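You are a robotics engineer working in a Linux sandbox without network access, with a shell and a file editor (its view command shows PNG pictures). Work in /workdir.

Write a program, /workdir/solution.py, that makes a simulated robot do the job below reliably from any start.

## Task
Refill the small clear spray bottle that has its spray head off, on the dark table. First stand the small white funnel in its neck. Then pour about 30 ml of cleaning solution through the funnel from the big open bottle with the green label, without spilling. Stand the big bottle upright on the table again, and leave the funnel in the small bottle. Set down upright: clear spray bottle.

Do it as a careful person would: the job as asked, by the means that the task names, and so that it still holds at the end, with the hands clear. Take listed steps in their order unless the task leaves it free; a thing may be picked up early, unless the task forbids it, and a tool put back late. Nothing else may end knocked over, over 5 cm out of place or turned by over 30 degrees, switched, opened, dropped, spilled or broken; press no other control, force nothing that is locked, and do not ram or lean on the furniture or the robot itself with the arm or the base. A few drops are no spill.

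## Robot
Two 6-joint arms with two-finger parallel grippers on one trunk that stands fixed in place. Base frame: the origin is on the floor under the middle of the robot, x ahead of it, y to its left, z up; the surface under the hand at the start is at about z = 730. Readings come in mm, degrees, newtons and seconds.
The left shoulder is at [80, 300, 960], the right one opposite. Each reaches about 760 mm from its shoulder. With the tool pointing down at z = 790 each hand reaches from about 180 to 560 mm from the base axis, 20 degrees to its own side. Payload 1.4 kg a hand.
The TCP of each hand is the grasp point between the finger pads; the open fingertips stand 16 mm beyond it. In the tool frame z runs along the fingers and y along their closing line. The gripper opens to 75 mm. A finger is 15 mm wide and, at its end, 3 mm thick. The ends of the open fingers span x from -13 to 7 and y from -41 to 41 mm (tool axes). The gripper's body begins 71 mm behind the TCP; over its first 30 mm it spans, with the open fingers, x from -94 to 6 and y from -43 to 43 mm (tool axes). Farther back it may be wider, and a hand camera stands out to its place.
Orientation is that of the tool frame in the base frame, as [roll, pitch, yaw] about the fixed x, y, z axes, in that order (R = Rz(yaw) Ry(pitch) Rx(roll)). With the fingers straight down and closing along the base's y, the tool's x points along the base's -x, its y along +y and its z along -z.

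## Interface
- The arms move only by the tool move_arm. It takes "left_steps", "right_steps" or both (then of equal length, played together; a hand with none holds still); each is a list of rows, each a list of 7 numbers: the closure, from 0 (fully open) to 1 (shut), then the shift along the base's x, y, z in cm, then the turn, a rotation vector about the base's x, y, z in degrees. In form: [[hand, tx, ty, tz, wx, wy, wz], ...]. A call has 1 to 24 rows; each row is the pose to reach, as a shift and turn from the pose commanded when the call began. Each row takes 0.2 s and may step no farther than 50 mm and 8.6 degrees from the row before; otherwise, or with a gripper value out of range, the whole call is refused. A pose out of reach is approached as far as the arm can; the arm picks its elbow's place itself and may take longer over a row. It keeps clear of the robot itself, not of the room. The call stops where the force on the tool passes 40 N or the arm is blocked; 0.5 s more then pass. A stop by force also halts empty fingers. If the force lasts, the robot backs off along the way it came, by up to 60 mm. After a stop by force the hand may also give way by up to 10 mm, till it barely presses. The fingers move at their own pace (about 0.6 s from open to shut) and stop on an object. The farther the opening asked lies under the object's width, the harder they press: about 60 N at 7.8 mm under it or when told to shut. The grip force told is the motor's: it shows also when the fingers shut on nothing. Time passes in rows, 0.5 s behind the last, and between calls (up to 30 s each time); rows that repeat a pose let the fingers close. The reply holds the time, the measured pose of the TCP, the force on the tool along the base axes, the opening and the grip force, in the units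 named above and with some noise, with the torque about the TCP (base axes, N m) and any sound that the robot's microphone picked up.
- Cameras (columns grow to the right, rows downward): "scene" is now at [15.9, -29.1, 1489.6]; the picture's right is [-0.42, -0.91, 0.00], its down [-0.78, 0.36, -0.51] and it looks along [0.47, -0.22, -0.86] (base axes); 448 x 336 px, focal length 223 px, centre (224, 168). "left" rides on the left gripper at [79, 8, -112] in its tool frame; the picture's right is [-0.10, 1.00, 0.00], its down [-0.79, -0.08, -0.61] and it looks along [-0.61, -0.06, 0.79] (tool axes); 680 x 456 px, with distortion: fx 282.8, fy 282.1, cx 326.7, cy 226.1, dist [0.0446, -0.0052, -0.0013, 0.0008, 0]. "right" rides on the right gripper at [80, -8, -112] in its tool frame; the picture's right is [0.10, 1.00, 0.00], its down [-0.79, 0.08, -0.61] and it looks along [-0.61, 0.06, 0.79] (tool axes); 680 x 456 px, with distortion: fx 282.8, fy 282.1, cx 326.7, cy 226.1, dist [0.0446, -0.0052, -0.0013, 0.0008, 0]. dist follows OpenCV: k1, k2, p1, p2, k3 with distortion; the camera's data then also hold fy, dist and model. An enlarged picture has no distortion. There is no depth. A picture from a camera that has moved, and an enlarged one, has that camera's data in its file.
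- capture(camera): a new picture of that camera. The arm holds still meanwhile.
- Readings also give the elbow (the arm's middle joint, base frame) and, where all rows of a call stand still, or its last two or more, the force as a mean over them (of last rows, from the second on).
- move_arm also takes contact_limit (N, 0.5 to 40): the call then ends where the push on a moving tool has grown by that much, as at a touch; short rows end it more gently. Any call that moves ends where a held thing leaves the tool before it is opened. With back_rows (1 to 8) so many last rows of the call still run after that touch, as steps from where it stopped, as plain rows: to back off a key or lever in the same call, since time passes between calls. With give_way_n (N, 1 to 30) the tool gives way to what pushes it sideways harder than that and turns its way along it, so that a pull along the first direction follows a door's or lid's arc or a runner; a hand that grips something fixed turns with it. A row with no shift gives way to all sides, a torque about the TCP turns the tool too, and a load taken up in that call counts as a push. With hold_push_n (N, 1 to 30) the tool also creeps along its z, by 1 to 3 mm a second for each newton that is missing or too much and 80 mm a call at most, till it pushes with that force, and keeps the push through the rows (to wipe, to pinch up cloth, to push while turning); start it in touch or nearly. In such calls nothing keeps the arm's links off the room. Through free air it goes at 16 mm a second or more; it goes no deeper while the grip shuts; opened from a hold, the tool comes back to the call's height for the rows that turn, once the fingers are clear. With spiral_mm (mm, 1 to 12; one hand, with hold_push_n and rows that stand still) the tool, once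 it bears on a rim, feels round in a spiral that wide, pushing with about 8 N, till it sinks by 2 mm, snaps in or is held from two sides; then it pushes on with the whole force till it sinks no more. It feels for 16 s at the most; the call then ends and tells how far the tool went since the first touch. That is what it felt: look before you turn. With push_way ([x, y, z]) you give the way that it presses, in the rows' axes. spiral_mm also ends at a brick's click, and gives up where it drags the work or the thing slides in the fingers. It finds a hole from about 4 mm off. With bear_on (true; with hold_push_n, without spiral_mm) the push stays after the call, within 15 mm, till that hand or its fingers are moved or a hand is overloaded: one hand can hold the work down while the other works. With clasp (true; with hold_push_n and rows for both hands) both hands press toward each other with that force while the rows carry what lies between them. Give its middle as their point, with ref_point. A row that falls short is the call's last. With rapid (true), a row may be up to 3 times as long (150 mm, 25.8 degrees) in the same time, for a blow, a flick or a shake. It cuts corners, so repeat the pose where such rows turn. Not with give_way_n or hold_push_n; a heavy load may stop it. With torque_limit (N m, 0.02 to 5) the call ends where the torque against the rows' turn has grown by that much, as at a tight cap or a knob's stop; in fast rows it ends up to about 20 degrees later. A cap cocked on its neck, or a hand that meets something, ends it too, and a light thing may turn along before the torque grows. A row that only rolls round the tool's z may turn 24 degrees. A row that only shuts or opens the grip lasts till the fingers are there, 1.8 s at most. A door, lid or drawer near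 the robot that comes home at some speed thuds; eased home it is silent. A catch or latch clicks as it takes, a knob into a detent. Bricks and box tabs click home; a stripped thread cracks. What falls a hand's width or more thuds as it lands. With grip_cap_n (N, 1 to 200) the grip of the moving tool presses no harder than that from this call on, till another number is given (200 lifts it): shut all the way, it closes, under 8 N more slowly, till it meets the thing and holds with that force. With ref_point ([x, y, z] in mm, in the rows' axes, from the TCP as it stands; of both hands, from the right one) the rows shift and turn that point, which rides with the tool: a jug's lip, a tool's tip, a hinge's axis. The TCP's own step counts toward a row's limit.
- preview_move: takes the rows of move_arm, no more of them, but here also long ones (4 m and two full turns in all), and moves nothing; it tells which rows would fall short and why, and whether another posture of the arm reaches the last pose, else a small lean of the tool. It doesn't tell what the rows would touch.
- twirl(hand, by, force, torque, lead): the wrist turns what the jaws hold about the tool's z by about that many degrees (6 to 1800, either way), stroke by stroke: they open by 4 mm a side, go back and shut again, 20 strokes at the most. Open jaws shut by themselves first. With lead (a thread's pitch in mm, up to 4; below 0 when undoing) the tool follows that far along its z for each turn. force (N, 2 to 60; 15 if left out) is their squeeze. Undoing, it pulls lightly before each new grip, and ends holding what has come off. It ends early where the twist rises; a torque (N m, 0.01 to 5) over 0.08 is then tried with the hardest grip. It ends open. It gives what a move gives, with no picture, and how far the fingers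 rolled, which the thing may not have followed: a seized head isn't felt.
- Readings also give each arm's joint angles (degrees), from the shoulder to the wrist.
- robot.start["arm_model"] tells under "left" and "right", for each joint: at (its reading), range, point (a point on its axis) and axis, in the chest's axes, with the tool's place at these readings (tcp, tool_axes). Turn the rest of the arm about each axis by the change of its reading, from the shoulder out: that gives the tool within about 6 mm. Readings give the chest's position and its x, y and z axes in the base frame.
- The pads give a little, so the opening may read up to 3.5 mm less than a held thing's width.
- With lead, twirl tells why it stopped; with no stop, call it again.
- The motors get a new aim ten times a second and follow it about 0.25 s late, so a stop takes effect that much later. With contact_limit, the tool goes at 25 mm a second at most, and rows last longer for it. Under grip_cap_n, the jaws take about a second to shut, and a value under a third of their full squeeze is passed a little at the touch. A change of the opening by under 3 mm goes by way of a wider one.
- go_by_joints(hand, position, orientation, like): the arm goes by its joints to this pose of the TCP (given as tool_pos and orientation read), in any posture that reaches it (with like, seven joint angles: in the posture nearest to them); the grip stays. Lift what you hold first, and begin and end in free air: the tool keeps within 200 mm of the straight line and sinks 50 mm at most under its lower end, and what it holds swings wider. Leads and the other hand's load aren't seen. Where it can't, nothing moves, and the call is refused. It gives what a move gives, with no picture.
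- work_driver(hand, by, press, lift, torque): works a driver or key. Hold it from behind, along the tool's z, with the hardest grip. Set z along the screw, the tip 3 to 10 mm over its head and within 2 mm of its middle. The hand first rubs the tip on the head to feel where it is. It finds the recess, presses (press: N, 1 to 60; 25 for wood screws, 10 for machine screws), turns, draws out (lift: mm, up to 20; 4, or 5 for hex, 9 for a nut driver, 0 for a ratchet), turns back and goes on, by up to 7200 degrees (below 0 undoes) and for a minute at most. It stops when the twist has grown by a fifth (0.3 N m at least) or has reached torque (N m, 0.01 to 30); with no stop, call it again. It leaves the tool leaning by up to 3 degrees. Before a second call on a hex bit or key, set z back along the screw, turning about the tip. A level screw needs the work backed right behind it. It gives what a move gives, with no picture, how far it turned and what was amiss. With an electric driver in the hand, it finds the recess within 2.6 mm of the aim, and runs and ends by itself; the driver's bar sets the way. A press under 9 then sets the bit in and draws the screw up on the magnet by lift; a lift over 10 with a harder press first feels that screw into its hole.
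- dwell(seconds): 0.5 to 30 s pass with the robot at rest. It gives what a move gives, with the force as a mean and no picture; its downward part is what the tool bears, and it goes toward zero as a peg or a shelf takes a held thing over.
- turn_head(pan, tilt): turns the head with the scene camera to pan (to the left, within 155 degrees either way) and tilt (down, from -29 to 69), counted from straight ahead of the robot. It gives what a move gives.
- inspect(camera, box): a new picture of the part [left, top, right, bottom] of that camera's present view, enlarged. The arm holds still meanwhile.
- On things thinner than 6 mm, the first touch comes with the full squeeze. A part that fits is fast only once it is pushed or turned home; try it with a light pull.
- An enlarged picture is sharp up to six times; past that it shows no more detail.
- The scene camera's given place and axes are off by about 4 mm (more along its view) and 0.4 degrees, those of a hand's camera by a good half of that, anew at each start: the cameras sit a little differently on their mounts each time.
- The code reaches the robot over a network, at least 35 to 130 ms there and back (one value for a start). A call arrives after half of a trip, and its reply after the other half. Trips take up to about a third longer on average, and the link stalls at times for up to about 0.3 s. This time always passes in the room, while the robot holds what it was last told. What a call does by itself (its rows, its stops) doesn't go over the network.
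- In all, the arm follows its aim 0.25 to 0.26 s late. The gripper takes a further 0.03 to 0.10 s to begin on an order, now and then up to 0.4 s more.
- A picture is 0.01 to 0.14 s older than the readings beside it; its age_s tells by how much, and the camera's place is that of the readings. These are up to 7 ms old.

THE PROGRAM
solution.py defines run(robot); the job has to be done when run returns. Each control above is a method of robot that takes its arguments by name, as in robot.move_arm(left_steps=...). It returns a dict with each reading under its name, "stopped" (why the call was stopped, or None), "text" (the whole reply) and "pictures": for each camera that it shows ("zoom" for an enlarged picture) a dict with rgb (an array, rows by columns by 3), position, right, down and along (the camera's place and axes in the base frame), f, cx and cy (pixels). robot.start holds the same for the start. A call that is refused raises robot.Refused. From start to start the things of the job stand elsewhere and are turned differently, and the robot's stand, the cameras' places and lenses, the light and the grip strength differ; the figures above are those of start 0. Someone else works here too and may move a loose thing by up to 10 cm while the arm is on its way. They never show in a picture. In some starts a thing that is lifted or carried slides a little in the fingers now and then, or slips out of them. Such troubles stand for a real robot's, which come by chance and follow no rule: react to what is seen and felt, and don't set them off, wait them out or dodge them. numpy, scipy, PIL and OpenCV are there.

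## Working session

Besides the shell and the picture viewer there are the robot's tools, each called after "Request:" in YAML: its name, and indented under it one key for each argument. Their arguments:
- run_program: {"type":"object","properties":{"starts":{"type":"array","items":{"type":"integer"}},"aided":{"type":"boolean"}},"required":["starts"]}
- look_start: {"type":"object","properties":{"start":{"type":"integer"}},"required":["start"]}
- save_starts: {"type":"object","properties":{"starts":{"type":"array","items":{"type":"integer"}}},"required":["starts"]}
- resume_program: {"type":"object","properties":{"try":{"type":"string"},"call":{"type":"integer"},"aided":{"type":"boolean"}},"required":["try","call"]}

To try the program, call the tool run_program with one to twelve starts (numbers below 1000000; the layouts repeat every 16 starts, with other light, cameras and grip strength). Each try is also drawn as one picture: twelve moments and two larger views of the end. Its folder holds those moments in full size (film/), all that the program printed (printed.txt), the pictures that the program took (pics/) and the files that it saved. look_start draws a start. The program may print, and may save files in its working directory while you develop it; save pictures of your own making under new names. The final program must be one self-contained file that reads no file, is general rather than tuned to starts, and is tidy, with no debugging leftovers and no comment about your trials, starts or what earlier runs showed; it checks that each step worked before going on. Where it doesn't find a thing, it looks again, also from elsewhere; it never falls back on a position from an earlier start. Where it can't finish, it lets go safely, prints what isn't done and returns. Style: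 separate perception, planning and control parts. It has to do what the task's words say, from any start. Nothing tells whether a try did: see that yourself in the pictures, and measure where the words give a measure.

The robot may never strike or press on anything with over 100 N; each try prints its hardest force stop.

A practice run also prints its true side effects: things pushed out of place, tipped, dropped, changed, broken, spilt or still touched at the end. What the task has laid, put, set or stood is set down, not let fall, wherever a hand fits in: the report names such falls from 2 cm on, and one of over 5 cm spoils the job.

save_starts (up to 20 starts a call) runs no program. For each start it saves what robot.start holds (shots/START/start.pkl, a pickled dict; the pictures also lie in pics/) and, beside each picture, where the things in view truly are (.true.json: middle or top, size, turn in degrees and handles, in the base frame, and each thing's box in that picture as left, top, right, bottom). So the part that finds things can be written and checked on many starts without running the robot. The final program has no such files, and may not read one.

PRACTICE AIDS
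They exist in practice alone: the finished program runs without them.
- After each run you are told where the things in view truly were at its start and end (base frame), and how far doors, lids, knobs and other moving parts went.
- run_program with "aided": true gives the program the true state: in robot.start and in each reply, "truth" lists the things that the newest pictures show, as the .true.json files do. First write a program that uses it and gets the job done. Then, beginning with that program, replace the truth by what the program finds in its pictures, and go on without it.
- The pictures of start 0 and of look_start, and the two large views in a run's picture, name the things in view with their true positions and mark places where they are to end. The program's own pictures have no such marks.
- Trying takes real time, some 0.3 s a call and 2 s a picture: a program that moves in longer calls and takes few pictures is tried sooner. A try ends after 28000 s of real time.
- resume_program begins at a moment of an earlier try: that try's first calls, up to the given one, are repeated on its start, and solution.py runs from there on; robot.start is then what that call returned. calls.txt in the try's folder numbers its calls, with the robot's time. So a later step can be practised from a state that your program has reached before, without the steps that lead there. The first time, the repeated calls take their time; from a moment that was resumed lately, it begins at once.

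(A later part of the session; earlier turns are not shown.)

```bash
cd /workdir; cat src/e_plan.py
```

```text
YAWS = np.arange(-180, 180, 15)
OTHER = {"left": "right", "right": "left"}


def park_posture(arm, pitch=60):
    """The hand high and drawn back, out of the head's view of the table."""
    pose = Pose(np.array([225.0, 295.0 if arm.side == "left" else -295.0, 1090.0]), tool_axes(0, 60))
    return arm.solve([pose.turned([0, pitch - 60, 0], pose.out([-44, 0, -165]))])[0][0]


def upright_frame(place, height=0.0):
    return Pose(place.at(height), turn(turn_between(UP, place.axis)))


def path_score(space, path, level_axis):
    """How good a path of joint angles is: roomy, short, and with a tool's level_axis well above level."""
    p, R = space.arm.chain(path)[:2]
    leeways, rises = space.arm.leeway(path), np.ones(1) if level_axis is None else (R @ level_axis)[:, 2]
    if leeways.min() < min(*leeways[[0, -1]], 12) - 2 or rises.min() < min(np.cos(np.radians(68)), rises[0] - 0.02):
        return -np.inf
    gaps, run = space.gap(path), np.r_[0, np.cumsum(np.linalg.norm(np.diff(p, axis=0), axis=1))]
    wanted = np.minimum(np.minimum(gaps[0] + 0.15 * run, gaps[-1] + 0.15 * (run[-1] - run)), ROOMY + 10)
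    return np.min(gaps - wanted) - 0.01 * run[-1] if gaps.min() > min(*gaps[[0, -1]] - 3, 10) else -np.inf


def route(space, start, goal, level_axis=None):
    """A clear path of joint angles to a goal posture, or None. Detours are tried only where the plain ways fail."""
    def by_way_of(postures, up, down):
        stations = [up[-1], *postures, down[-1]]
        return np.vstack([up, *map(joint_line, stations, stations[1:]), down[::-1]])

    arm = space.arm
    first, last = arm.poses([start, goal])
    lifts = [(straight(arm, [first, first.shifted(early * UP)], start), straight(arm, [last, last.shifted(late * UP)], goal))
             for early, late in ((0, 0), (60, 60), (0, 70), (70, 0), (130, 130))]
    lifts = [(up, down) for up, down in lifts if up is not None and down is not None]
    plain = [straight(arm, [first, last], start)] + [by_way_of(hub, *lift) for lift in lifts for hub in ([], [park_posture(arm)])]
    asides = (start + goal) / 2 + np.random.default_rng(0).uniform(-1, 1, (40, 6)) * (25, 30, 30, 35, 25, 30)
    for paths in (plain, (by_way_of([aside], *lift) for aside in asides for lift in lifts[:2])):
        scored = [(path_score(space, path, level_axis), path) for path in paths if path is not None and np.abs(path[-1] - goal).max() < 1]
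        score, path = max(scored, key=lambda pair: pair[0], default=(-np.inf, None))
        if score > -np.inf:
            return path
    return None


def way_out(space, pose):
    """A pose a little back or up from one among the things, where the hand has most room; or None."""
    ways = [UP] if space.held is not None else [-pose.R[:, 2], unit(UP - pose.R[:, 2]), UP]
    for distances in ((45, 65), (25, 35)):
        courses = [[pose.shifted(distance * way) for distance in distances] for way in ways]
        room = space.rate(courses)[0]
        if room.max() > -50:
            return courses[np.argmax(room)][-1]
    return None


def sight_gap(scene, eye, place, heights):
    """How clear the view of a thing is, in front of it and behind it, where the dark table should be."""
    targets = np.array([place.at(height) for height in heights])
    ends = eye + (targets - eye) * ((eye[2] - TABLE_Z) / np.maximum(eye[2] - targets[:, 2:], 10))
    front = gap_to_things(scene.things, np.linspace(eye, targets, 24)).min() - 20
    behind = min(gap_to_things(scene.things, np.linspace(targets, ends, 12)).min() - 20, depth_inside(scene.table, ends[:, :2]).min() - 20)
    if len(scene.litter):
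        behind = min(behind, 0.5 * (cKDTree(scene.litter).query(np.linspace(targets, ends, 12)[6:, :, :2])[0].min() - 28))
    return min(front, 0) + 0.25 * np.clip(behind, -30, 0)


def backed(pose, back, rise):
    """A tool's pose, drawn back along the fingers and raised."""
    return pose.shifted(rise * UP - back * pose.R[:, 2])


def tool_yaw(pose):
    return yaw_of(pose.R[:, 1]) - 90


@dataclass
class Grip:
    """How a hand takes a thing: its heading and pitch as if the thing stood, the height on the thing and the place on the pads."""
    yaw: float
    pitch: float
    height: float
    pad: tuple

    def pose(self, place, back=0.0, rise=0.0):
        """The tool's pose on the thing, or backed off from it."""
        frame = upright_frame(place, self.height)
        R = frame.R @ tool_axes(self.yaw, self.pitch)
        return backed(Pose(frame.p - R @ self.pad, R), back, rise)

    def held(self):
        return standing((0, 0)).into(self.pose(standing((0, 0))))


def held_axes(held):
    """The axes of a held thing in the tool's frame: ahead, along the fingers' closing line, and its own."""
    ahead = unit(np.cross([0, 1, 0], held.axis))
    return np.c_[ahead, np.cross(held.axis, ahead), held.axis]


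def carrying_pose(held, place, yaw):
    """The pose of a tool that heads along yaw and has a held thing at a place."""
    R = upright_frame(place).R @ turn(yaw * UP) @ held_axes(held).T
    return Pose(place.foot - R @ held.foot, R)


@dataclass
class Choice:
    """A rated way to do a step, with the postures of its course."""
    score: float
    how: object
    postures: np.ndarray

    @property
    def posture(self):
        return self.postures[0]


def ranked(space, options, courses, liking):
    """The options whose courses leave room enough, the best first."""
    choices = [Choice(min(gap, ROOMY) + liking(option), option, postures)
               for option, gap, postures in zip(options, *space.rate(courses)) if gap > space.least_gap]
    return sorted(choices, key=lambda choice: -choice.score)


def pair_score(first, second):
    return min(first.score, second.score) + 0.2 * (first.score + second.score)


def swing(arm, place, yaw):
    """By how much a heading differs from the way that the arm points to a place."""
    return abs((yaw - yaw_of(place.foot - arm.base) + 180) % 360 - 180)


def looking_pose(eye, target, yaw, dip, distance, over):
    """The tool's pose whose camera looks at a target along yaw and dip, with the fingers steeper by over."""
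    R = tool_axes(yaw, dip + over)
    return Pose(target - distance * tool_axes(yaw, dip)[:, 2] - R @ eye, R)


def plan_vantage(spaces, eyes, spot):
    """(side, choice) for a free hand to look down on a spot of the table, best not from the head's side; or None."""
    views = [(yaw, dip) for yaw in YAWS for dip in (55, 65, 78)]
    plans = [(side, choice) for side, space in spaces.items() if space.held is None
             for choice in ranked(space, views, [[looking_pose(eyes[side], spot, *view, 400, 27)] for view in views],
                                  lambda view: 0.1 * min(angle_between(heading(view[0]), spot * [1, 1, 0]), 70) - 0.1 * view[1])]
    return max(plans, key=lambda plan: plan[1].score, default=None)


# ---- The funnel ----

FUNNEL_APPROACH = ((80.0, 40.0), (30.0, 27.0), (10.0, 13.0), (0.0, 0.0))  # back along the fingers, and up
SEATING_PITCHES = (70, 62, 80, 55, 48, 40)  # with steeper ones the funnel would hide the neck from the hand's camera


def funnel_grips(funnel, pitches):
    """Grips on two opposite points of the rim."""
    if funnel.upright:
        return [Grip(yaw, pitch, 57.0 if pitch < 90 else 61.0, (-4, 0, 0)) for pitch in pitches for yaw in YAWS]
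    return [Grip(yaw_of(funnel.axis) + roll, pitch, 57.0, (-4, 0, 5))
            for pitch in pitches for roll in np.array([-20, -10, 0, 10, 20]) + (0 if pitch < 90 else 180)]


def plan_funnel_pick(space, eye, pitches):
    scene, funnel = space.scene.without(FUNNEL), space.scene.place_of(FUNNEL)
    grips = funnel_grips(funnel, pitches)
    courses = [[grip.pose(funnel, *step) for step in FUNNEL_APPROACH] for grip in grips]
    return ranked(replace(space, scene=scene), grips, courses, lambda grip: (
        sight_gap(scene, grip.pose(funnel).out(eye), funnel, (10, 57))
        - 0.25 * abs(grip.pitch - 68) - 0.04 * swing(space.arm, funnel, tool_yaw(grip.pose(funnel)))))


def plan_funnel_seating(space, eye, held):
    """Headings from which a held funnel goes into the neck while the hand's camera sees its spout.

    Each course begins so far back that the camera sees the spray bottle down to its foot.
    """
    forward, _, upward = held_axes(held)[2]
    if forward < 0.05 or upward > -0.4:
        return []
    scene, small = space.scene.without(FUNNEL, SMALL), space.scene.place_of(SMALL)
    stations = ((SMALL.height + 33, max(SMALL.radius + (eye[0] - 6 - 190 * forward) / upward, 0)), (SMALL.height + 33, 0), (SEAT, 0))
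    courses = {yaw: [carrying_pose(held, Place(small.at(height) - back * heading(yaw), small.axis), yaw)
                     for height, back in stations] for yaw in YAWS}
    return ranked(replace(space, scene=scene), YAWS, list(courses.values()), lambda yaw: (
        min(sight_gap(scene, pose.out(eye), small, (10, 50, 94)) for pose in courses[yaw][:2]) - 0.04 * swing(space.arm, small, yaw)))


def plan_seating(spaces, eyes):
    """(side, pick, seating) to bring the funnel straight to the spray bottle, or None."""
    plans = [(side, pick, seating) for side, space in spaces.items() for pitch in SEATING_PITCHES
             for pick in plan_funnel_pick(space, eyes[side], [pitch])[:1]
             for seating in plan_funnel_seating(space, eyes[side], pick.how.held())[:1]]
    return max(plans, key=lambda plan: pair_score(*plan[1:]), default=None)


def moved(place, shift, yaw):
    """A thing's place after a turn about the upright line through its middle, and a shift."""
    axis = turn(yaw * UP) @ place.axis
    return Place(place.at(30) + shift - 30 * axis, axis)


def plan_funnel_shift(spaces, eyes):
    """(side, pick, move) to put a funnel that is hard to get at in a better place first, or None.

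    A move's way is a shift and a turn; its posture is that above the new place.
    """
    picks = [(side, pick) for side, space in spaces.items()
             for pick in plan_funnel_pick(space, eyes[side], range(-30, 210, 10))[:2]]
    for side, pick in sorted(picks, key=lambda pair: -pair[1].score):
        scene, funnel = spaces[side].scene.without(FUNNEL), spaces[side].scene.place_of(FUNNEL)
        held, middle = pick.how.held(), funnel.at(30) * [1, 1, 0]
        spots = [np.array([x, y, 0.0]) for x in range(270, 500, 55) for y in range(-275, 300, 55)]
        spots = [spot for spot in spots if depth_inside(scene.table, spot[:2]) > 90 and is_free(scene, spot, 75)]
        spots = sorted(spots, key=lambda spot: np.linalg.norm(spot - middle) + np.linalg.norm(spot[:2] - scene.place_of(SMALL).foot[:2]) / 3)
        moves = [(spot - middle, yaw) for spot in spots[:24] for yaw in ([0] if funnel.upright else YAWS[::2])]
        turned = {move[1]: pick.how.pose(funnel).turned(move[1] * UP, middle) for move in moves}
        courses = [[turned[yaw].shifted(shift + rise * UP) for rise in (60, 5)] for shift, yaw in moves]
        space = replace(spaces[side], scene=scene, held=thing_balls(FUNNEL, held))
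        plans = []
        for move in ranked(space, moves, courses, lambda move: -0.03 * np.linalg.norm(move[0]) - 0.02 * abs(move[1]))[:60]:
            then = scene.including(FUNNEL, moved(funnel, *move.how))
            seating = plan_seating({name: replace(other, scene=then) for name, other in spaces.items()}, eyes)
            plans += [(move.score + pair_score(*seating[1:]), move)] if seating else []
            if len(plans) > 3:
                break
        if plans:
            return side, pick, max(plans, key=lambda plan: plan[0])[1]
    return None


def is_free(scene, spot, radius):
    """Whether the table is bare within a radius of a spot."""
    point = np.array([[spot[0], spot[1], TABLE_Z]])
    return gap_to_things(scene.things, point)[0] > radius and np.all(np.linalg.norm(scene.litter - spot[:2], axis=1) > radius - 15)


# ---- The big bottle ----

BIG_HOLDS = ((25, 78), (33, 74), (18, 88), (25, 100), (33, 100), (25, 110), (17, 108), (10, 110))  # pitch and height
BIG_APPROACH = ((60.0, 55.0), (55.0, 20.0), (22.0, 8.0), (0.0, 0.0))
BIG_LIFT = ((0.0, 25.0), (15.0, 70.0), (55.0, 120.0))
LIP_RADIUS = 10.4


def big_scout(grip, place):
    """A pose above the bottle's height from which the hand's camera sees all of it."""
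    return Pose(place.at(175) - 150 * heading(grip.yaw), tool_axes(grip.yaw, 46))


def plan_big_pick(space):
    scene, big = space.scene.without(BIG), space.scene.place_of(BIG)
    grips = [Grip(yaw, pitch, height, (-3, 0, 0)) for pitch, height in BIG_HOLDS for yaw in np.arange(-180, 180, 5)]
    grips = [grip for grip in grips if swing(space.arm, big, grip.yaw) < 90]
    courses = [[big_scout(grip, big)] + [grip.pose(big, *step) for step in BIG_APPROACH + BIG_LIFT] for grip in grips]
    return ranked(replace(space, scene=scene), grips, courses, lambda grip: (
        -0.3 * abs(grip.pitch - 27) - 0.3 * max(grip.height - 80, 0) - 0.05 * swing(space.arm, big, grip.yaw)))


def plan_standing(space, held, place, yaw):
    """Moves (shift, turn) from the bottle's old place and the hand's old heading with which it can be stood down.

    The bottle may have turned in the fingers, so the old place may be out of reach.
    """
    inset = min(depth_inside(space.scene.table, place.foot[:2]) - 1, 60)
    shifts = [np.zeros(3)] + [distance * heading(way) for distance in (12, 25, 40, 70, 110, 160) for way in YAWS[::2]]
    moves = [(shift, by) for shift in shifts for by in (0, -12, 12, -24, 24)
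             if depth_inside(space.scene.table, (place.foot + shift)[:2]) > inset]
    poses = [carrying_pose(held, Place(place.foot + shift, UP), yaw + by) for shift, by in moves]
    courses = [[backed(pose, *step) for step in BIG_LIFT[::-1]] + [pose] for pose in poses]
    return ranked(replace(space, hand=hand_balls(FULL_OPENING), least_gap=space.least_gap - 4), moves, courses,
                  lambda move: -0.8 * np.linalg.norm(move[0]) - 0.5 * abs(move[1]))


@dataclass
class Pour:
    """The way that the bottle tips, and by how much that differs from the heading of the hand on it."""
    yaw: float
    skew: float

    TILTS = (55, 65, 74, 80, 88)
    HEIGHTS = (80, 57, 44, 37, 31)  # of the lip over the funnel's rim
    BEYOND = (-20, -5, 6, 8, 7)  # of the lip past the funnel's middle, as the first thin stream curls back under the lip

    def pose(self, held, rim, tilt, shift=(0, 0, 0)):
        """The tool's pose for a tilt; rim is the funnel's upright frame, shift is (onward, left, up)."""
        in_tool = held_axes(held) @ turn(self.skew * UP)
        way = rim.R @ turn(self.yaw * UP)
        R = way @ turn([0, tilt, 0]) @ in_tool.T
        lip = np.array([np.interp(tilt, self.TILTS, self.BEYOND), 0, np.interp(tilt, self.TILTS, self.HEIGHTS)])
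        return Pose(rim.p + way @ (lip + shift) - R @ (held.at(BIG.height) + LIP_RADIUS * in_tool[:, 0]), R)

    def peek(self, held, rim):
        """A pose near the pour from which the hand's camera sees past the bottle to the funnel."""
        return self.pose(held, rim, 60, (32, 1.3 * self.skew - 112 * np.sign(self.skew), 20))

    def entry(self, held, rim):
        """The poses from the peek on to a tilt at which nothing runs out yet."""
        return [self.pose(held, rim, 64, (0, 0, 25)), self.pose(held, rim, 70)]

    def course(self, held, rim):
        return [self.peek(held, rim)] + self.entry(held, rim) + [self.pose(held, rim, tilt) for tilt in (78, 87)]


def plan_pours(space, eye, held):
    ready = space.scene.place_of(READY)
    rim = upright_frame(ready, READY.height)
    pours = [Pour(yaw, skew) for skew in (-45, -37, -28, -15, 15, 28, 37, 45) for yaw in YAWS]
    return ranked(space, pours, [pour.course(held, rim) for pour in pours], lambda pour: (
        0.5 * sight_gap(space.scene.without(READY), pour.peek(held, rim).out(eye), ready, (10, 60)) - 0.1 * abs(abs(pour.skew) - 30)))


def plan_lookout(space, eye, load):
    """Poses from which the free hand's camera sees the liquid rise; load holds the big bottle's balls."""
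    scene, ready = space.scene, space.scene.place_of(READY)
    middle = ready.at(40)
    views = [(yaw, dip, distance, over) for yaw in YAWS for dip in (20, 28, 36) for distance in (270, 340, 420, 520) for over in (20, 32)]
    eyes = np.array([middle - distance * tool_axes(yaw, dip)[:, 2] for yaw, dip, distance, _ in views])
    lines = np.linspace(eyes[:, None], [ready.at(height) for height in (5, 40, 75)], 24)
    free = gap_to_balls(np.vstack([load, space.other_arm]), lines).min((0, 2)) - 22
    near = np.linalg.norm(eyes - space.arm.base, axis=1) < 720
    options = [(looking_pose(eye, middle, yaw, dip, distance, over), 0.5 * min(gap, 12) - 0.02 * distance - 0.4 * dip - 0.1 * over)
               for (yaw, dip, distance, over), gap, in_reach in zip(views, free, near) if in_reach and gap > 0]
    space = replace(space, hand=space.hand + [0, 0, 0, 10])
    choices = ranked(space, options, [[option[0]] for option in options],
                     lambda option: option[1] + 15 + sight_gap(scene.without(READY), option[0].out(eye), ready, (10, 50)))
    return [choice for choice in choices if space.gap(choice.posture[None])[0] > 18]


def carrying(space, held):
    return replace(space, scene=space.scene.without(BIG), hand=hand_balls(2 * BIG.radius), held=thing_balls(BIG, held), target=READY)


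def plan_filling(spaces, eyes):
    """(side, pick, pour, the other hand's lookout) with a clear way between them, or None."""
    plans = []
    for side, space in spaces.items():
        picks = {(pick.how.pitch, pick.how.height): pick for pick in plan_big_pick(space)[::-1]}
        for pick in picks.values():
            held = pick.how.held()
            plans += [(side, pick, pour) for pour in plan_pours(carrying(space, held), eyes[side], held)[:4]]
    for side, pick, pour in sorted(plans, key=lambda plan: -pair_score(*plan[1:]))[:10]:
        space, held, watcher = spaces[side], pick.how.held(), spaces[OTHER[side]]
        load = np.vstack([thing_balls(BIG, held.out_of(pose)) for pose in space.arm.poses(pour.postures[2:])])
        taking, pouring = (space.arm.body(choice.postures, space.hand) for choice in (pick, pour))
        lookouts = plan_lookout(replace(watcher, other_arm=np.vstack([pouring, load])), eyes[OTHER[side]], load)
        lookouts = [lookout for lookout in lookouts if replace(watcher, other_arm=taking).gap(lookout.postures)[0] > 18]
        for lookout in lookouts[:9:2]:
            watched = replace(space, other_arm=watcher.arm.body(lookout.posture, watcher.hand))
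            if route(watched, park_posture(space.arm), pick.posture) is not None and route(
                    replace(carrying(watched, held), target=None), pick.postures[-1], pour.posture, held.axis) is not None:
                return side, pick, pour, lookout
    return None
```

```bash
cd /workdir; cat src/f_ctl.py
```

```text
# ======================================================================================
# Control
# ======================================================================================

class Trouble(Exception):
    """A step didn't work out."""
    attempts = 1  # how many of the job's attempts it uses up


class Impasse(Trouble):
    """No way on can be seen, and trying again is unlikely to find one."""
    attempts = 4


# How far each joint's command has to lead before friction lets the joint move,
# and how far the joint gives to a torque (degrees to the newton metre).
FRICTION_LEAD = np.array([0.19, 0.48, 0.38, 0.30, 0.24, 0.21])
COMPLIANCE = np.array([0.8, 0.8, 0.8, 7.3, 7.3, 7.3])
SWINGS = (-50, -30, -14, 14, 30, 50)  # by which a held thing may have turned between the pads


class Camera:
    """Takes enlarged pictures of a place; frame() tells where the camera is."""

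    def __init__(self, rig, name):
        picture = rig.robot.start["pictures"][name]
        self.rig, self.name, self.lens = rig, name, View(picture)
        self.bend = picture.get("dist", [0.0])[0]

    def frame(self):
        return self.lens.frame

    def pixels(self, points):
        local = self.frame().into(points)
        flat = local[:, :2] / np.maximum(local[:, 2:], 1.0)
        return self.lens.centre + self.lens.f * flat * (1 + self.bend * np.minimum(np.sum(flat ** 2, 1, keepdims=True), 3))

    def picture(self, box):
        box = [int(round(edge)) for edge in box]
        return self.placed(View(self.rig.robot.inspect(camera=self.name, box=box)["pictures"]["zoom"]))

    def zoom(self, points=None, margin=0.0):
        """A picture of some points and a margin round them, or of the whole view."""
        size = np.array(self.lens.size, float)
        middle, half = size / 2, size / 2
        if points is not None:
            pixels = self.pixels(points)
            low, high = np.clip(pixels.min(0), 0, size), np.clip(pixels.max(0), 0, size)
            margin *= self.lens.f / max(self.frame().into(points.mean(0))[2], 60)
            half = size * np.clip(((high - low + 2 * margin) / size).max(), 1 / 6, 1) / 2
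            middle = np.clip((low + high) / 2, half, size - half)
        return self.rig.masked(self.picture((*(middle - half), *(middle + half))), self.name)

    def panorama(self, points, overview):
        """One large picture of some points, joined from pictures enlarged four times."""
        size = np.array(self.lens.size)
        tile, pixels = size // 4, np.clip(self.pixels(points), 0, size)
        counts = np.clip(np.ceil(np.ptp(pixels, axis=0) / tile), 1, 4).astype(int)
        corner = np.clip((pixels.min(0) + pixels.max(0) - counts * tile) // 2, 0, size - counts * tile)
        corners = [[corner + tile * (column, row) for column in range(counts[0])] for row in range(counts[1])]
        tiles = [[self.picture((*low, *(low + tile))) for low in row] for row in corners]
        return self.rig.masked(joined(tiles, overview), self.name)

    def sight(self, shape, guess, reach, others=()):
        """Where a thing is that should be within reach of a guess; others are (shape, place) of what may hide it."""
        for _ in range(2):
            view = self.zoom(shape.surface(guess), 0.8 * reach + 3)
            hide_nearer(view, others, guess)
            sighting = locate(view, shape, guess, reach)
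            if sighting.good or (reach <= 10 and sighting.will_do(shape)):
                return sighting.place
            reach += 20
        raise Trouble(f"the {shape.name} isn't where it was")

    def placed(self, view):
        self.lens.frame = view.frame
        return view


class HandCamera(Camera):
    def __init__(self, rig, hand):
        super().__init__(rig, hand.side)
        self.hand, self.calibrated = hand, False
        self.mount = Pose(hand.pose.into(self.lens.frame.p), hand.pose.R.T @ self.lens.frame.R)

    def frame(self):
        return Pose(self.hand.pose.out(self.mount.p), self.hand.pose.R @ self.mount.R)

    def placed(self, view):
        view.frame = self.frame()
        return view

    def calibrate(self):
        """Corrects the camera's place on the hand by where it sees the fingertips."""
        tips = Fingertips(self.hand.pose, self.hand.opening)
        view = self.zoom(tips.points, 12)
        view.hidden[:] = 0
        sighting = fit(view, tips, search(view, tips, tips.place, 7)[0], tips.place, 2.0, 0.001, loose=1.5)
        if sighting.match > 0.6:
            self.mount = self.mount.shifted((tips.place.foot - sighting.place.foot) @ self.hand.pose.R)
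            self.calibrated = True


@dataclass
class Load:
    """A held thing: its place in the tool's frame and its weight in N.

    It goes back to its origin by the poses of way_back, the last first, and by the posture above.
    """
    shape: Shape
    held: Place
    origin: Place
    above: np.ndarray
    way_back: tuple = ()
    weight: float = 0.0
    uses: int = 0  # how often a step has been begun with this grip


class Hand:
    """One arm and its gripper. Commands lead each joint by its friction and by its sag under a load."""

    def __init__(self, rig, side):
        self.rig, self.side = rig, side
        self.arm = Arm(rig.robot.start, side)
        self.read(rig.robot.start)
        self.aim, self.command = self.pose, self.joints
        self.leads = np.array([-FRICTION_LEAD, FRICTION_LEAD])
        self.closure = 0.0
        self.load = None
        self.camera = HandCamera(rig, self)

    def read(self, reply):
        self.pose = Pose(np.array(reply[f"{self.side}_tool_pos"], float),
                         Rotation.from_euler("xyz", reply[f"{self.side}_orientation"], degrees=True).as_matrix())
        rounded = np.array(reply[f"{self.side}_joint angles"], float)[JOINTS]
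        self.joints = self.arm.solve([self.pose], rounded)[0][0]
        self.opening = float(reply[f"{self.side}_opening"])
        self.grip_force = float(reply[f"{self.side}_grip_force"])
        self.force = np.array(reply[f"{self.side}_wrist_force"], float)

    def send(self, poses, closures=None, **options):
        """Plays one row for each pose. Where the robot won't go on, the hand goes back a little the way it came."""
        if not poses[0].near(self.aim, 45, 8):
            self.send([self.aim.toward(poses[0], part) for part in np.linspace(0, 1, 13)[1:]])
        way = [self.aim, *poses]
        reply = self.rows(poses, closures or [self.closure] * len(poses), **options)
        if reply["stopped"]:
            raise Trouble(str(reply["stopped"]))
        if "out of reach" in reply["text"]:
            self.rows([next((pose for pose in way if pose.near(self.pose, 40, 7)), self.pose)], [self.closure])
            self.command = self.joints
            raise Trouble(f"the {self.side} arm can't go on")

    def rows(self, poses, closures, **options):
        rows = [[float(value) for value in (closure, *(pose.p - self.aim.p) / 10, *turn_vector(pose.R @ self.aim.R.T))]
                for pose, closure in zip(poses, closures)]
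        reply = self.rig.take(self.rig.robot.move_arm(**{f"{self.side}_steps": rows}, **options))
        self.aim, self.closure = poses[-1], closures[-1]
        if reply["stopped"] or "out of reach" in reply["text"]:
            self.aim, self.command = self.pose, self.joints
        return reply

    def sag(self, path):
        """How far the held thing's weight bends each joint in some postures."""
        if self.load is None:
            return np.zeros_like(path)
        p, R, pivots, axes = self.arm.chain(path)
        lever = (p + R @ self.load.held.at(0.35 * self.load.shape.height))[:, None] - pivots
        return COMPLIANCE * np.sum(np.cross(lever / 1000, -self.load.weight * UP) * axes, -1)

    def play(self, path, learn=True):
        """One call through a few postures. With learn, the leads are corrected by how it ended."""
        start, anchor, way, commands = self.joints, self.joints, np.zeros(6), [self.command]
        for joints, sag in zip(path, self.sag(path)):
            moving = np.abs(joints - anchor) > 0.06
            way, anchor = np.where(moving, np.sign(joints - anchor), way), np.where(moving, joints, anchor)
            led = np.clip(anchor + np.where(way > 0, self.leads[1], self.leads[0]) - sag, *(self.arm.limits + [0.3, -0.3]).T)
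            commands.append(np.where(way != 0, led, commands[-1]))
        self.send(self.arm.poses(commands[1:]))
        self.command, lag = commands[-1], anchor - self.joints
        if np.abs(lag).max() > 5:
            raise Trouble(f"the {self.side} arm lags behind")
        if learn:
            concerned = np.array([way < 0, way > 0]) | (np.abs(anchor - start) > 3)
            self.leads += np.where(concerned & (np.abs(lag) > 0.08), np.clip(0.6 * lag, -1.0, 1.0), 0)

    def follow(self, path, speed=150.0, learn=True):
        """Goes along a path of joint angles, easing in and out; speed is the hand's, in mm/s."""
        path = np.vstack([self.joints, path])
        p, R = self.arm.chain(path)[:2]
        steps = np.maximum(np.linalg.norm(np.diff(p, axis=0), axis=1),
                           6 * np.linalg.norm(turn_vector(R[1:] @ R[:-1].transpose(0, 2, 1)), axis=1))
        bends = np.abs(np.diff(path, axis=0)).max(1) * np.interp(self.arm.slack(path[1:]), (10, 40), (8, 2.5))
        run = np.r_[0, np.cumsum(np.maximum(steps, bends) + 1e-6)]
        rows = run[-1] / (0.2 * min(speed, 170))
        calls = int(rows / 18) + 1
        count = min(int(np.ceil(1.2 * rows / calls)) + 1, 24)
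        pace = np.minimum(np.minimum(np.arange(count) + 1, count - np.arange(count) - 0.5), 3.0)
        for call in range(calls):
            marks = (call + np.cumsum(pace) / pace.sum()) * run[-1] / calls
            self.play(np.array([np.interp(marks, run, column) for column in path.T]).T, learn)

    def go(self, pose, speed=60.0, learn=True):
        """Goes straight to a pose, or nearly to one that is just out of reach."""
        path = straight(self.arm, [self.pose, self.arm.within_reach(pose, self.joints)], self.joints)
        if path is None:
            raise Trouble(f"the {self.side} arm can't reach {np.round(pose.p)}")
        self.follow(path[1:], speed, learn)

    def creep(self, shift):
        """Goes on by a few millimetres. A joint that keeps its way keeps its lead, so the hand doesn't jerk."""
        step = self.arm.solve([self.pose.shifted(shift)], self.joints)[0][0] - self.joints
        onward = step * (self.command - self.joints - self.leads.mean(0)) > 0
        turned_back = self.joints + step + 0.8 * np.where(step > 0, self.leads[1], self.leads[0])
        command = np.where(onward, self.command + step, np.where(np.abs(step) > 0.04, turned_back, self.command))
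        self.send(self.arm.poses(np.linspace(self.command, command, 4)[1:]))
        self.command = command

    def set_opening(self, opening, rows=2, force=None):
        closures = np.linspace(self.closure, np.clip(1 - opening / FULL_OPENING, 0, 1), rows + 1)[1:]
        options = {} if force is None else {"grip_cap_n": force}
        self.send([self.aim] * rows, list(closures), **options)

    def load_place(self):
        return self.load.held.out_of(self.pose)

    def holds(self):
        return self.load is not None and self.opening > 2 * self.load.shape.radius - 8

    def check_load(self, view=None, strict=True):
        """Looks how the held thing lies in the fingers now. Returns its place. Unless strict, it need only be felt."""
        shape, guess = self.load.shape, self.load_place()
        view = view or self.camera.zoom(shape.surface(guess), 10)
        sightings = [fit_held(view, shape, guess, 4, 6, loose) for loose in (2.5, 8.0, 1.0)]
        if max(sighting.match for sighting in sightings) < 0.65:
            swung = [self.load.held.out_of(self.pose.turned(angle * self.pose.R[:, 1], self.pose.p)) for angle in SWINGS]
            sightings += [fit_held(view, shape, place, 6, 8, 8.0) for place in swung]
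        sighting = likeliest_hold(sightings, guess, self.pose.p)
        if not self.holds() or (strict and not sighting.will_do(shape)):
            raise Trouble(f"the {shape.name} isn't in the fingers as it should be")
        if sighting.will_do(shape):
            self.load.held = sighting.place.into(self.pose)
        return self.load_place()

    def notice_slide(self):
        """Whether the held thing's top has clearly moved in the fingers. Only then is its new place taken."""
        held, top = self.load.held, self.load.shape.height
        self.check_load(strict=False)
        if np.linalg.norm(self.load.held.at(top) - held.at(top)) < 6.0:
            self.load.held = held
        return self.load.held is not held

    def drift(self, pose, vertical):
        """How far things will seem to shift on the way to a pose, as the hand leans by as much as the vertical seems to."""
        way = pose.p - self.pose.p
        return turn(turn_between(vertical, UP)) @ way - way

    def pose_for(self, place):
        """The tool's pose that brings the held thing to a place."""
        now = self.load_place()
        return self.pose.turned(turn_between(now.axis, place.axis), now.foot).shifted(place.foot - now.foot)


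class Rig:
    """The robot: two hands and the head's camera."""

    def __init__(self, robot):
        self.robot, self.time = robot, 0.0
        self.hands = {side: Hand(self, side) for side in ("left", "right")}
        self.head = Camera(self, "scene")

    def take(self, reply):
        for hand in self.hands.values():
            hand.read(reply)
        self.time = float(reply["t"])
        return reply

    def wait(self, seconds):
        self.take(self.robot.dwell(seconds=seconds))

    def other(self, hand):
        return self.hands[OTHER[hand.side]]

    def turn_head(self, pan, tilt):
        self.take(self.robot.turn_head(pan=float(pan), tilt=float(tilt)))
        return self.head.zoom()

    def masked(self, view, camera):
        """Marks what the robot itself hides in a view."""
        view.hide(np.array([[x, y, z] for x, y, z in np.stack(np.meshgrid(*np.transpose(BEAM)), -1).reshape(-1, 3)]))
        for hand in self.hands.values():
            margin = 1.5 if camera == hand.side else 6.0
            for hull in finger_hulls(hand.opening):
                view.hide(hand.pose.out(hull), margin)
            if camera != hand.side:
                centres, radii = hand.arm.balls(hand.joints, hand_balls(hand.opening))
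                view.hide_balls(centres[0][radii > 11.9], radii[radii > 11.9] + margin)
        return view
```

```bash
cd /workdir; cat src/g_job.py
```

```text
# ======================================================================================
# The job
# ======================================================================================

WANTED_ML, ENOUGH_ML = 30.0, 26.0
FLOW = 3.6  # ml a second; a thinner stream may run down the bottle's outside
THROW = 8.0  # by so much the lip is drawn back for a full stream
AFTERFLOW = 1.7  # seconds of flow that follow the last look, on average
FUNNEL_FORCE, BIG_FORCE = 12.0, 50.0
BIG_WEIGHT = 2.4
SPOUT_AIMS = (-0.7, -0.7, -2.0, 0.6, -3.0)  # ahead of the neck's middle; a hand that meets the rim yields forward
ATTEMPTS = 20


def trend(marks):
    """The rate and the latest value of a line through some (time, value) marks."""
    times, values = np.transpose(marks)
    return np.polyfit(times - times[-1], values, 1) if len(marks) > 1 else (0.0, values[0])


class Job:
    def __init__(self, robot):
        self.robot, self.rig = robot, Rig(robot)
        self.hands = self.rig.hands
        self.table = self.room = self.scene = None
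        self.shunned = ()
        self.least_gap = 6.0
        self.doubt = 38.0  # how far the head and a hand may disagree on a place
        self.poured = 0.0

    # ---- Looking round and getting about ----

    def raise_hands(self):
        for hand in self.hands.values():
            if hand.pose.p[2] < TABLE_Z + 220:
                hand.go(hand.pose.shifted(50 * UP), 150, learn=False)
            hand.follow(joint_line(hand.joints, park_posture(hand.arm))[1:], learn=False)

    def survey(self):
        """Finds the things of the job, and looks again from elsewhere as long as one is missing."""
        held = {hand.load.shape for hand in self.hands.values() if hand.load}
        shapes = (SMALL, BIG) if held else (FUNNEL, SMALL, READY, BIG)
        for count, (view, doubt) in enumerate(chain(self.head_views(), self.hand_views())):
            seen = read_scene(view, self.table, shapes, doubt)
            self.scene = self.scene.completed(seen) if count else seen
            if self.scene.missing() <= held:
                return
        raise Impasse("the funnel or a bottle can't be seen")

    def head_views(self):
        corners = np.array([[x, y, z] for x in (150, 850) for y in (-450, 450) for z in (TABLE_Z, TABLE_Z + 160)])
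        for pan, tilt in ((0, 69), (-30, 60), (30, 60)):
            overview = self.rig.turn_head(pan, tilt)
            if self.table is None:
                self.table = table_outline(overview)
                self.room = room_border(self.table, np.vstack([self.body(hand) for hand in self.hands.values()]))
            yield self.rig.head.panorama(corners, overview), 1.0

    def hand_views(self):
        for spot in (np.array([x, y, TABLE_Z]) for x in (300, 550) for y in (0, -260, 260)):
            plan = self.plan(plan_vantage, spot) if depth_inside(self.table, spot[:2]) > -80 else None
            if plan:
                hand = self.hands[plan[0]]
                self.travel(hand, plan[1].posture)
                view = hand.camera.zoom(np.vstack([circle(spot + height * UP, UP, 190, 8) for height in (0, 130)]))
                self.travel(hand, park_posture(hand.arm))
                yield view, 4.0

    def holder(self):
        return next((hand for hand in self.hands.values() if hand.load), None)

    def body(self, hand):
        return hand.arm.body(hand.joints, hand_balls(hand.opening))

    def space(self, hand):
        space = Space(hand.arm, self.scene, self.room, self.body(self.rig.other(hand)), hand_balls(hand.opening),
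                      shunned=self.shunned, least_gap=self.least_gap)
        if hand.load is None:
            return space
        return replace(space, scene=self.scene.without(hand.load.shape), held=thing_balls(hand.load.shape, hand.load.held))

    def plan(self, planner, *details):
        return planner({side: self.space(hand) for side, hand in self.hands.items()},
                       {side: hand.camera.mount.p for side, hand in self.hands.items()}, *details)

    def travel(self, hand, posture):
        level_axis = hand.load.held.axis if hand.load and hand.load.shape is BIG else None
        path = route(self.space(hand), hand.joints, posture, level_axis)
        if path is None:
            raise Trouble(f"the {hand.side} arm has no clear way")
        hand.follow(path[1:], 150 if level_axis is None else 100, learn=False)

    def parked(self, hand):
        return np.abs(hand.joints - park_posture(hand.arm)).max() < 4

    def calibrate(self, hand):
        for pitch in (33, 20):
            if not hand.camera.calibrated:
                self.travel(hand, park_posture(hand.arm, pitch))
                hand.camera.calibrate()

    def sight(self, hand, shape, guess, reach):
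        """Looks at a thing with a hand's camera. One that has been moved calls for a new plan."""
        known = self.scene.place_of(shape)
        as_seen = Pose(guess.foot, turn(turn_between(known.axis, guess.axis)))
        others = [(other, Place(place.foot - known.foot, place.axis).out_of(as_seen)) for other, place in self.scene.without(shape).things]
        place = hand.camera.sight(shape, guess, reach, others)
        if np.linalg.norm(place.foot[:2] - known.foot[:2]) > self.doubt:
            self.doubt += 8
            raise Trouble(f"the {shape.name} seems to have been moved")
        return place

    # ---- Taking and letting go ----

    def approach(self, hand, shape, pick, steps, within):
        """Brings the open fingers round a thing, going on to the next step only when in line with it."""
        self.calibrate(hand)
        self.travel(hand, pick.posture)
        place, stage = self.sight(hand, shape, self.scene.place_of(shape), 40), 0
        for count in range(len(steps) + 6):
            hand.go(pick.how.pose(place, *steps[stage]), 70, learn=count > 0)
            place = self.sight(hand, shape, place, 10)
            miss = np.abs(hand.pose.into(pick.how.pose(place, *steps[stage]).p))
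            if stage + 1 == len(steps) and np.all(miss < np.array(within) * max(1 + 0.3 * (count - len(steps)), 1)):
                return place
            if stage + 1 < len(steps) and miss[1] < (9 if stage == 0 else 3.5) and miss.max() < 20:
                stage += 1
        raise Trouble(f"the fingers can't be brought round the {shape.name}")

    def grasp(self, hand, shape, place, force, above):
        hand.set_opening(2 * shape.radius + 5, 2, force)
        hand.set_opening(2 * shape.radius - 14, 6)
        hand.load = Load(shape, place.into(hand.pose), place, above)
        hand.check_load(strict=shape is FUNNEL)

    def release(self, hand):
        width, hand.load = 2 * hand.load.shape.radius, None
        hand.set_opening(min(width + 16, FULL_OPENING), 5)

    def draw_back(self, hand):
        space = self.space(hand)
        if hand.pose.p[2] < TABLE_Z + 190 and space.gap(hand.joints[None])[0] < 40:
            hand.go(way_out(space, hand.pose) or hand.pose, 50, learn=False)

    def put_back(self, hand):
        load = hand.load
        while load.way_back:
            hand.go(load.way_back[-1], 60, learn=False)
            load.way_back = load.way_back[:-1]
        if np.linalg.norm(hand.load_place().foot - load.origin.foot) > 45:
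            if load.shape is BIG:
                hand.check_load(strict=False)
                yaw = tool_yaw(hand.arm.poses([load.above])[0])
                for move in plan_standing(self.space(hand), load.held, self.scene.place_of(BIG), yaw)[:1]:
                    self.move_origin(load, move)
            self.travel(hand, load.above)
        self.set_down(hand)

    def move_origin(self, load, move):
        load.origin, load.above = moved(load.origin, *move.how), move.posture
        self.scene = self.scene.including(load.shape, moved(self.scene.place_of(load.shape), *move.how))

    def set_down(self, hand):
        """Sets the held thing down on its origin and lets go."""
        load = hand.load
        for gap in (40, 10, -1):
            if gap < 0 or hand.check_load(strict=False).foot[2] > load.origin.foot[2] + gap:
                hand.go(hand.pose_for(Place(load.origin.foot + gap * UP, load.origin.axis)), 60 if gap > 0 else 20)
        load.weight = 0.0
        hand.go(hand.pose.shifted(-2 * UP), 20, learn=False)
        self.release(hand)

    def clear(self, hand):
        """Stands the big bottle back if this hand holds it, and takes the hand out of the head's view."""
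        if hand.load and not hand.holds():
            print(f"The {hand.load.shape.name} has slipped out of the fingers.")
            hand.load = None
        if hand.load and hand.load.shape is BIG:
            self.put_back(hand)
        if hand.load is None and hand.opening < FULL_OPENING - 3:
            hand.set_opening(FULL_OPENING)
        if not self.parked(hand):
            self.draw_back(hand)
            self.travel(hand, park_posture(hand.arm))

    def clear_hands(self):
        first, second = sorted(self.hands.values(), key=lambda hand: (hand.load is None, hand.pose.p[2]))
        with suppress(Trouble):  # the second hand may be in its way
            self.clear(first)
        self.clear(second)
        self.clear(first)

    # ---- The funnel ----

    def seat_funnel(self):
        hand = self.holder()
        if hand is None:
            plan = self.plan(plan_seating)
            if plan is None:
                return self.shift_funnel()
            hand = self.take_funnel(*plan[:2])
        seatings = plan_funnel_seating(self.space(hand), hand.camera.mount.p, hand.load.held)
        hand.load.uses += 1
        if not seatings or hand.load.uses > 3:
            self.put_back(hand)
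            raise Trouble("this grip can't bring the funnel to the spray bottle")
        self.insert_funnel(hand, self.face_neck(hand, seatings))
        self.scene = self.scene.without(FUNNEL, SMALL).including(READY, self.scene.place_of(SMALL))
        self.release(hand)

    def shift_funnel(self):
        plan = self.plan(plan_funnel_shift)
        if plan is None:
            raise Impasse("no hand can bring the funnel to the spray bottle")
        hand = self.take_funnel(*plan[:2])
        self.move_origin(hand.load, plan[2])
        self.put_back(hand)

    def take_funnel(self, side, pick):
        hand = self.hands[side]
        funnel = self.approach(hand, FUNNEL, pick, FUNNEL_APPROACH[1:], (2.5, 1.0, 2.5))
        self.grasp(hand, FUNNEL, funnel, FUNNEL_FORCE, pick.posture)
        hand.go(hand.pose.shifted(20 * UP), 40, learn=False)
        hand.go(pick.how.pose(funnel, 50, 35), 90, learn=False)
        return hand

    def funnel_and_bottle(self, hand, small, reach, lean, strict=False):
        """The place of the held funnel and a sighting of the spray bottle below it, from one picture."""
        view = hand.camera.zoom(np.vstack([FUNNEL.surface(hand.load_place()), SMALL.surface(small)]), 0.8 * reach + 3)
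        funnel = hand.check_load(view, strict)
        FUNNEL.hide(view, funnel)
        return funnel, locate(view, SMALL, small, reach, lean)

    def face_neck(self, hand, seatings):
        """Goes above the spray bottle with a heading in which no glare lies behind it. Returns its place."""
        def look(seating):
            self.travel(hand, seating.posture)
            return self.funnel_and_bottle(hand, self.scene.place_of(SMALL), 40, 4.0, strict=True)[1]

        tried = []
        for seating in seatings:
            if len(tried) < 3 and all(angle_between(heading(seating.how), heading(other.how)) > 40 for other, _ in tried):
                tried.append((seating, look(seating)))
                if tried[-1][1].good and tried[-1][1].match > 0.84:
                    break
        seating, sighting = max(tried, key=lambda pair: pair[1].match)
        sighting = sighting if seating is tried[-1][0] else look(seating)
        if not sighting.good:
            raise Trouble("the spray bottle isn't where it was")
        return sighting.place

    def insert_funnel(self, hand, small):
        """Lowers the held funnel's spout into the neck, aiming a little differently after each miss."""
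        above = hand.pose_for(Place(small.at(SMALL.height + 20), small.axis))
        drift = hand.drift(above, small.axis)
        hand.go(above.shifted(drift), 45)
        small, ahead = Place(small.foot + drift, small.axis), unit(np.cross(hand.pose.R[:, 1], UP))
        for offset in SPOUT_AIMS:
            if self.thread_spout(hand, small, offset * ahead):
                return
            tip = upright_frame(small, SMALL.height).into(hand.load_place().foot)
            hand.go(hand.pose.shifted((14 - tip[2]) * small.axis), 20, learn=False)
        raise Trouble("the funnel won't go into the neck")

    def thread_spout(self, hand, small, offset):
        """Creeps down with a look after each step. Gives up where the hand stalls or the bottle yields."""
        heights, places = [], []
        for _ in range(30):
            funnel, sighting = self.funnel_and_bottle(hand, small, 8 if places else 14, 0.6)
            if sighting.seen < 0.1 or sighting.match < 0.5:
                return False
            small, mouth = sighting.place, upright_frame(sighting.place, SMALL.height)
            tip = mouth.into(funnel.foot)
            heights, places = heights + [hand.pose.p[2]], places + [small]
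            stalled = len(heights) > 2 and heights[-3] - heights[-1] < 1.0 and tip[2] < 7
            inside, to_seat = tip[2] < -3 and np.linalg.norm(tip[:2]) < 3.5, tip[2] + SMALL.height - SEAT
            if inside and to_seat < (12 if stalled else 4.5):
                return True
            yields = angle_between(small.axis, places[0].axis) > 1.6 or np.linalg.norm(mouth.p - places[-2:][0].at(SMALL.height)) > 2.3
            if stalled or (not inside and (tip[2] < -3 or (yields and tip[2] < 4))):
                return False
            miss = mouth.out([0, 0, tip[2]]) + (0 if inside else offset) - funnel.foot
            descent = min(7, to_seat - 1) if inside else np.clip(0.3 * tip[2], 2, 5)
            if not inside and tip[2] < 5 and np.linalg.norm(miss) > 2.6:
                if tip[2] < 1.5:
                    return False
                descent, heights = 0.0, []
            hand.creep(0.5 * miss - descent * small.axis)
        return False

    # ---- The pour ----

    def fill(self):
        plan = self.plan(plan_filling)
        if plan is None:
            raise Impasse("no hand can pour from the solution bottle")
        side, pick, pour, lookout = plan
        hand = self.hands[side]
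        watcher = self.rig.other(hand)
        self.calibrate(hand)
        self.travel(watcher, lookout.posture)
        ready = self.scene.place_of(READY)
        watched = watcher.camera.sight(READY, ready, 15 + 0.12 * np.linalg.norm(ready.foot - watcher.camera.frame().p))
        self.take_big(hand, pick)
        rim = self.bring_to_funnel(hand, pour)
        self.pour(hand, pour.how, rim, self.gauge(watcher, watched))
        self.put_back(hand)

    def take_big(self, hand, pick):
        big = self.approach(hand, BIG, pick, BIG_APPROACH, (4.0, 1.5, 3.0))
        self.grasp(hand, BIG, big, BIG_FORCE, pick.postures[-1])
        hand.load.weight = BIG_WEIGHT
        for step, speed in zip(BIG_LIFT, (30, 70, 90)):
            hand.go(pick.how.pose(big, *step), speed)
        hand.check_load(strict=False)

    def bring_to_funnel(self, hand, pour):
        """Brings the bottle's lip over the funnel. Returns the funnel's rim as this hand finds it."""
        self.travel(hand, pour.posture)
        load, ready, reach = hand.load, self.scene.place_of(READY), 40
        for _ in range(3):
            big = hand.check_load()
            view = hand.camera.zoom(READY.surface(ready), 0.8 * reach + 3)
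            BIG.hide(view, big, 2.0)
            sighting = locate(view, READY, ready, reach)
            if not sighting.good:
                raise Trouble("the spray bottle isn't where it was")
            ready, reach = sighting.place, 10
            bottle, funnel = fit_apart(view, ready)
            rim = Pose(funnel.place.at(READY.height), upright_frame(bottle.place).R)
            peek = pour.how.peek(load.held, rim)
            if np.linalg.norm(peek.p - hand.pose.p) < 6:
                break
            hand.go(peek, 50)
        rim = rim.shifted(hand.drift(pour.how.pose(load.held, rim, 80), rim.R[:, 2]))
        for pose in pour.how.entry(load.held, rim):
            load.way_back += (hand.pose,)
            hand.go(pose, 60)
        hand.check_load(strict=False)
        return rim

    def gauge(self, watcher, watched):
        """A function that measures the spray bottle's content, which has to stand where it was watched."""
        ready = watcher.camera.sight(READY, watched, 10)
        if np.any(np.abs(watcher.camera.frame().into([ready.at(64), watched.at(64)]).T @ [1, -1]) > (6, 6, 20)):
            raise Trouble("the spray bottle has been moved")
        points = np.vstack([READY.surface(ready), ready.at(165)])
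        first = watcher.camera.zoom(points, 8)
        gauge = Gauge(first, fit_apart(first, ready)[0].place, self.poured)
        return lambda: gauge.content(watcher.camera.zoom(points, 8))

    def pour(self, hand, pour, rim, content):
        """Pours in one go or more, and measures after each when the funnel has run dry."""
        tilt, steepest = 70.0, 86.0
        for _ in range(12):
            tilt = self.tip_over(hand, pour, rim, content, tilt, steepest)
            hand.go(pour.pose(hand.load.held, rim, tilt - 9), 150, learn=False)
            self.rig.wait(3.0)
            self.poured = content() or self.poured
            if self.poured >= ENOUGH_ML:
                return
            hand.check_load(strict=False)
            tilt, steepest = max(tilt - 5.0, 68.0), np.clip(tilt + 1.0, steepest, 93.0)
        raise Impasse("too little runs out of the solution bottle")

    def tip_over(self, hand, pour, rim, content, tilt, steepest):
        """Tips the bottle on little by little, till the level and its rise tell that it is enough or the bottle slides."""
        before, marks = self.poured, [(self.rig.time, self.poured)]
        while True:
            rate, amount = trend(marks[-4:])
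            if amount + AFTERFLOW * rate >= WANTED_ML or tilt >= steepest + (3 if rate > 1 else 0):
                return tilt
            tilt += np.clip(0.38 + 0.14 * (FLOW - rate), 0, 0.7) if self.poured > 0 else 1.0
            back = min(2 * (self.poured - before), THROW)
            hand.go(pour.pose(hand.load.held, rim, tilt, (-back, 0, 0)), 30, learn=tilt < 76)
            if hand.notice_slide():
                return tilt
            self.poured = max(self.poured, content())
            marks.append((self.rig.time, self.poured))

    # ---- The whole ----

    def undone(self):
        """What is still to be done, as far as is known."""
        seated = self.scene is not None and self.scene.place_of(READY) is not None
        standing_up = self.scene is not None and self.scene.place_of(BIG) is not None and self.holder() is None
        checks = ((seated, "the funnel isn't seen in the spray bottle"),
                  (self.poured >= ENOUGH_ML, f"only {self.poured:.0f} ml have been poured"),
                  (standing_up, "the solution bottle isn't seen standing free on the table"))
        return [text for done, text in checks if not done]

    def next_step(self):
        """Looks round and does the next thing. Returns whether all is done."""
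        if self.room is None:
            self.raise_hands()
        else:
            self.clear_hands()
        self.survey()
        if self.scene.place_of(READY) is None:
            self.seat_funnel()
        elif self.poured < ENOUGH_ML:
            self.fill()
        else:
            return True
        return False

    def let_go(self):
        hand = self.holder()
        if hand and hand.holds():
            self.put_back(hand)
        if self.room is not None:
            self.clear_hands()
        return True

    def persist(self, action, attempts):
        """Repeats an action till it tells that it is through. Returns whether it got there."""
        while attempts > 0:
            try:
                if action():
                    return True
                attempts -= 1
            except (Trouble, self.robot.Refused) as trouble:
                print(f"Trouble: {trouble}.")
                attempts -= getattr(trouble, "attempts", 1)
                self.shunned += tuple(hand.pose for hand in self.hands.values())
                self.least_gap -= 4.0 * isinstance(trouble, Impasse)
        return False


def run(robot):
    job = Job(robot)
    if job.persist(job.next_step, ATTEMPTS):
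        print(f"Done: the funnel stands in the spray bottle, which holds about {job.poured:.0f} ml.")
    else:
        job.persist(job.let_go, 3)
        print(f"Not done: {'; '.join(job.undone()) or 'the end could not be checked'}.")
```

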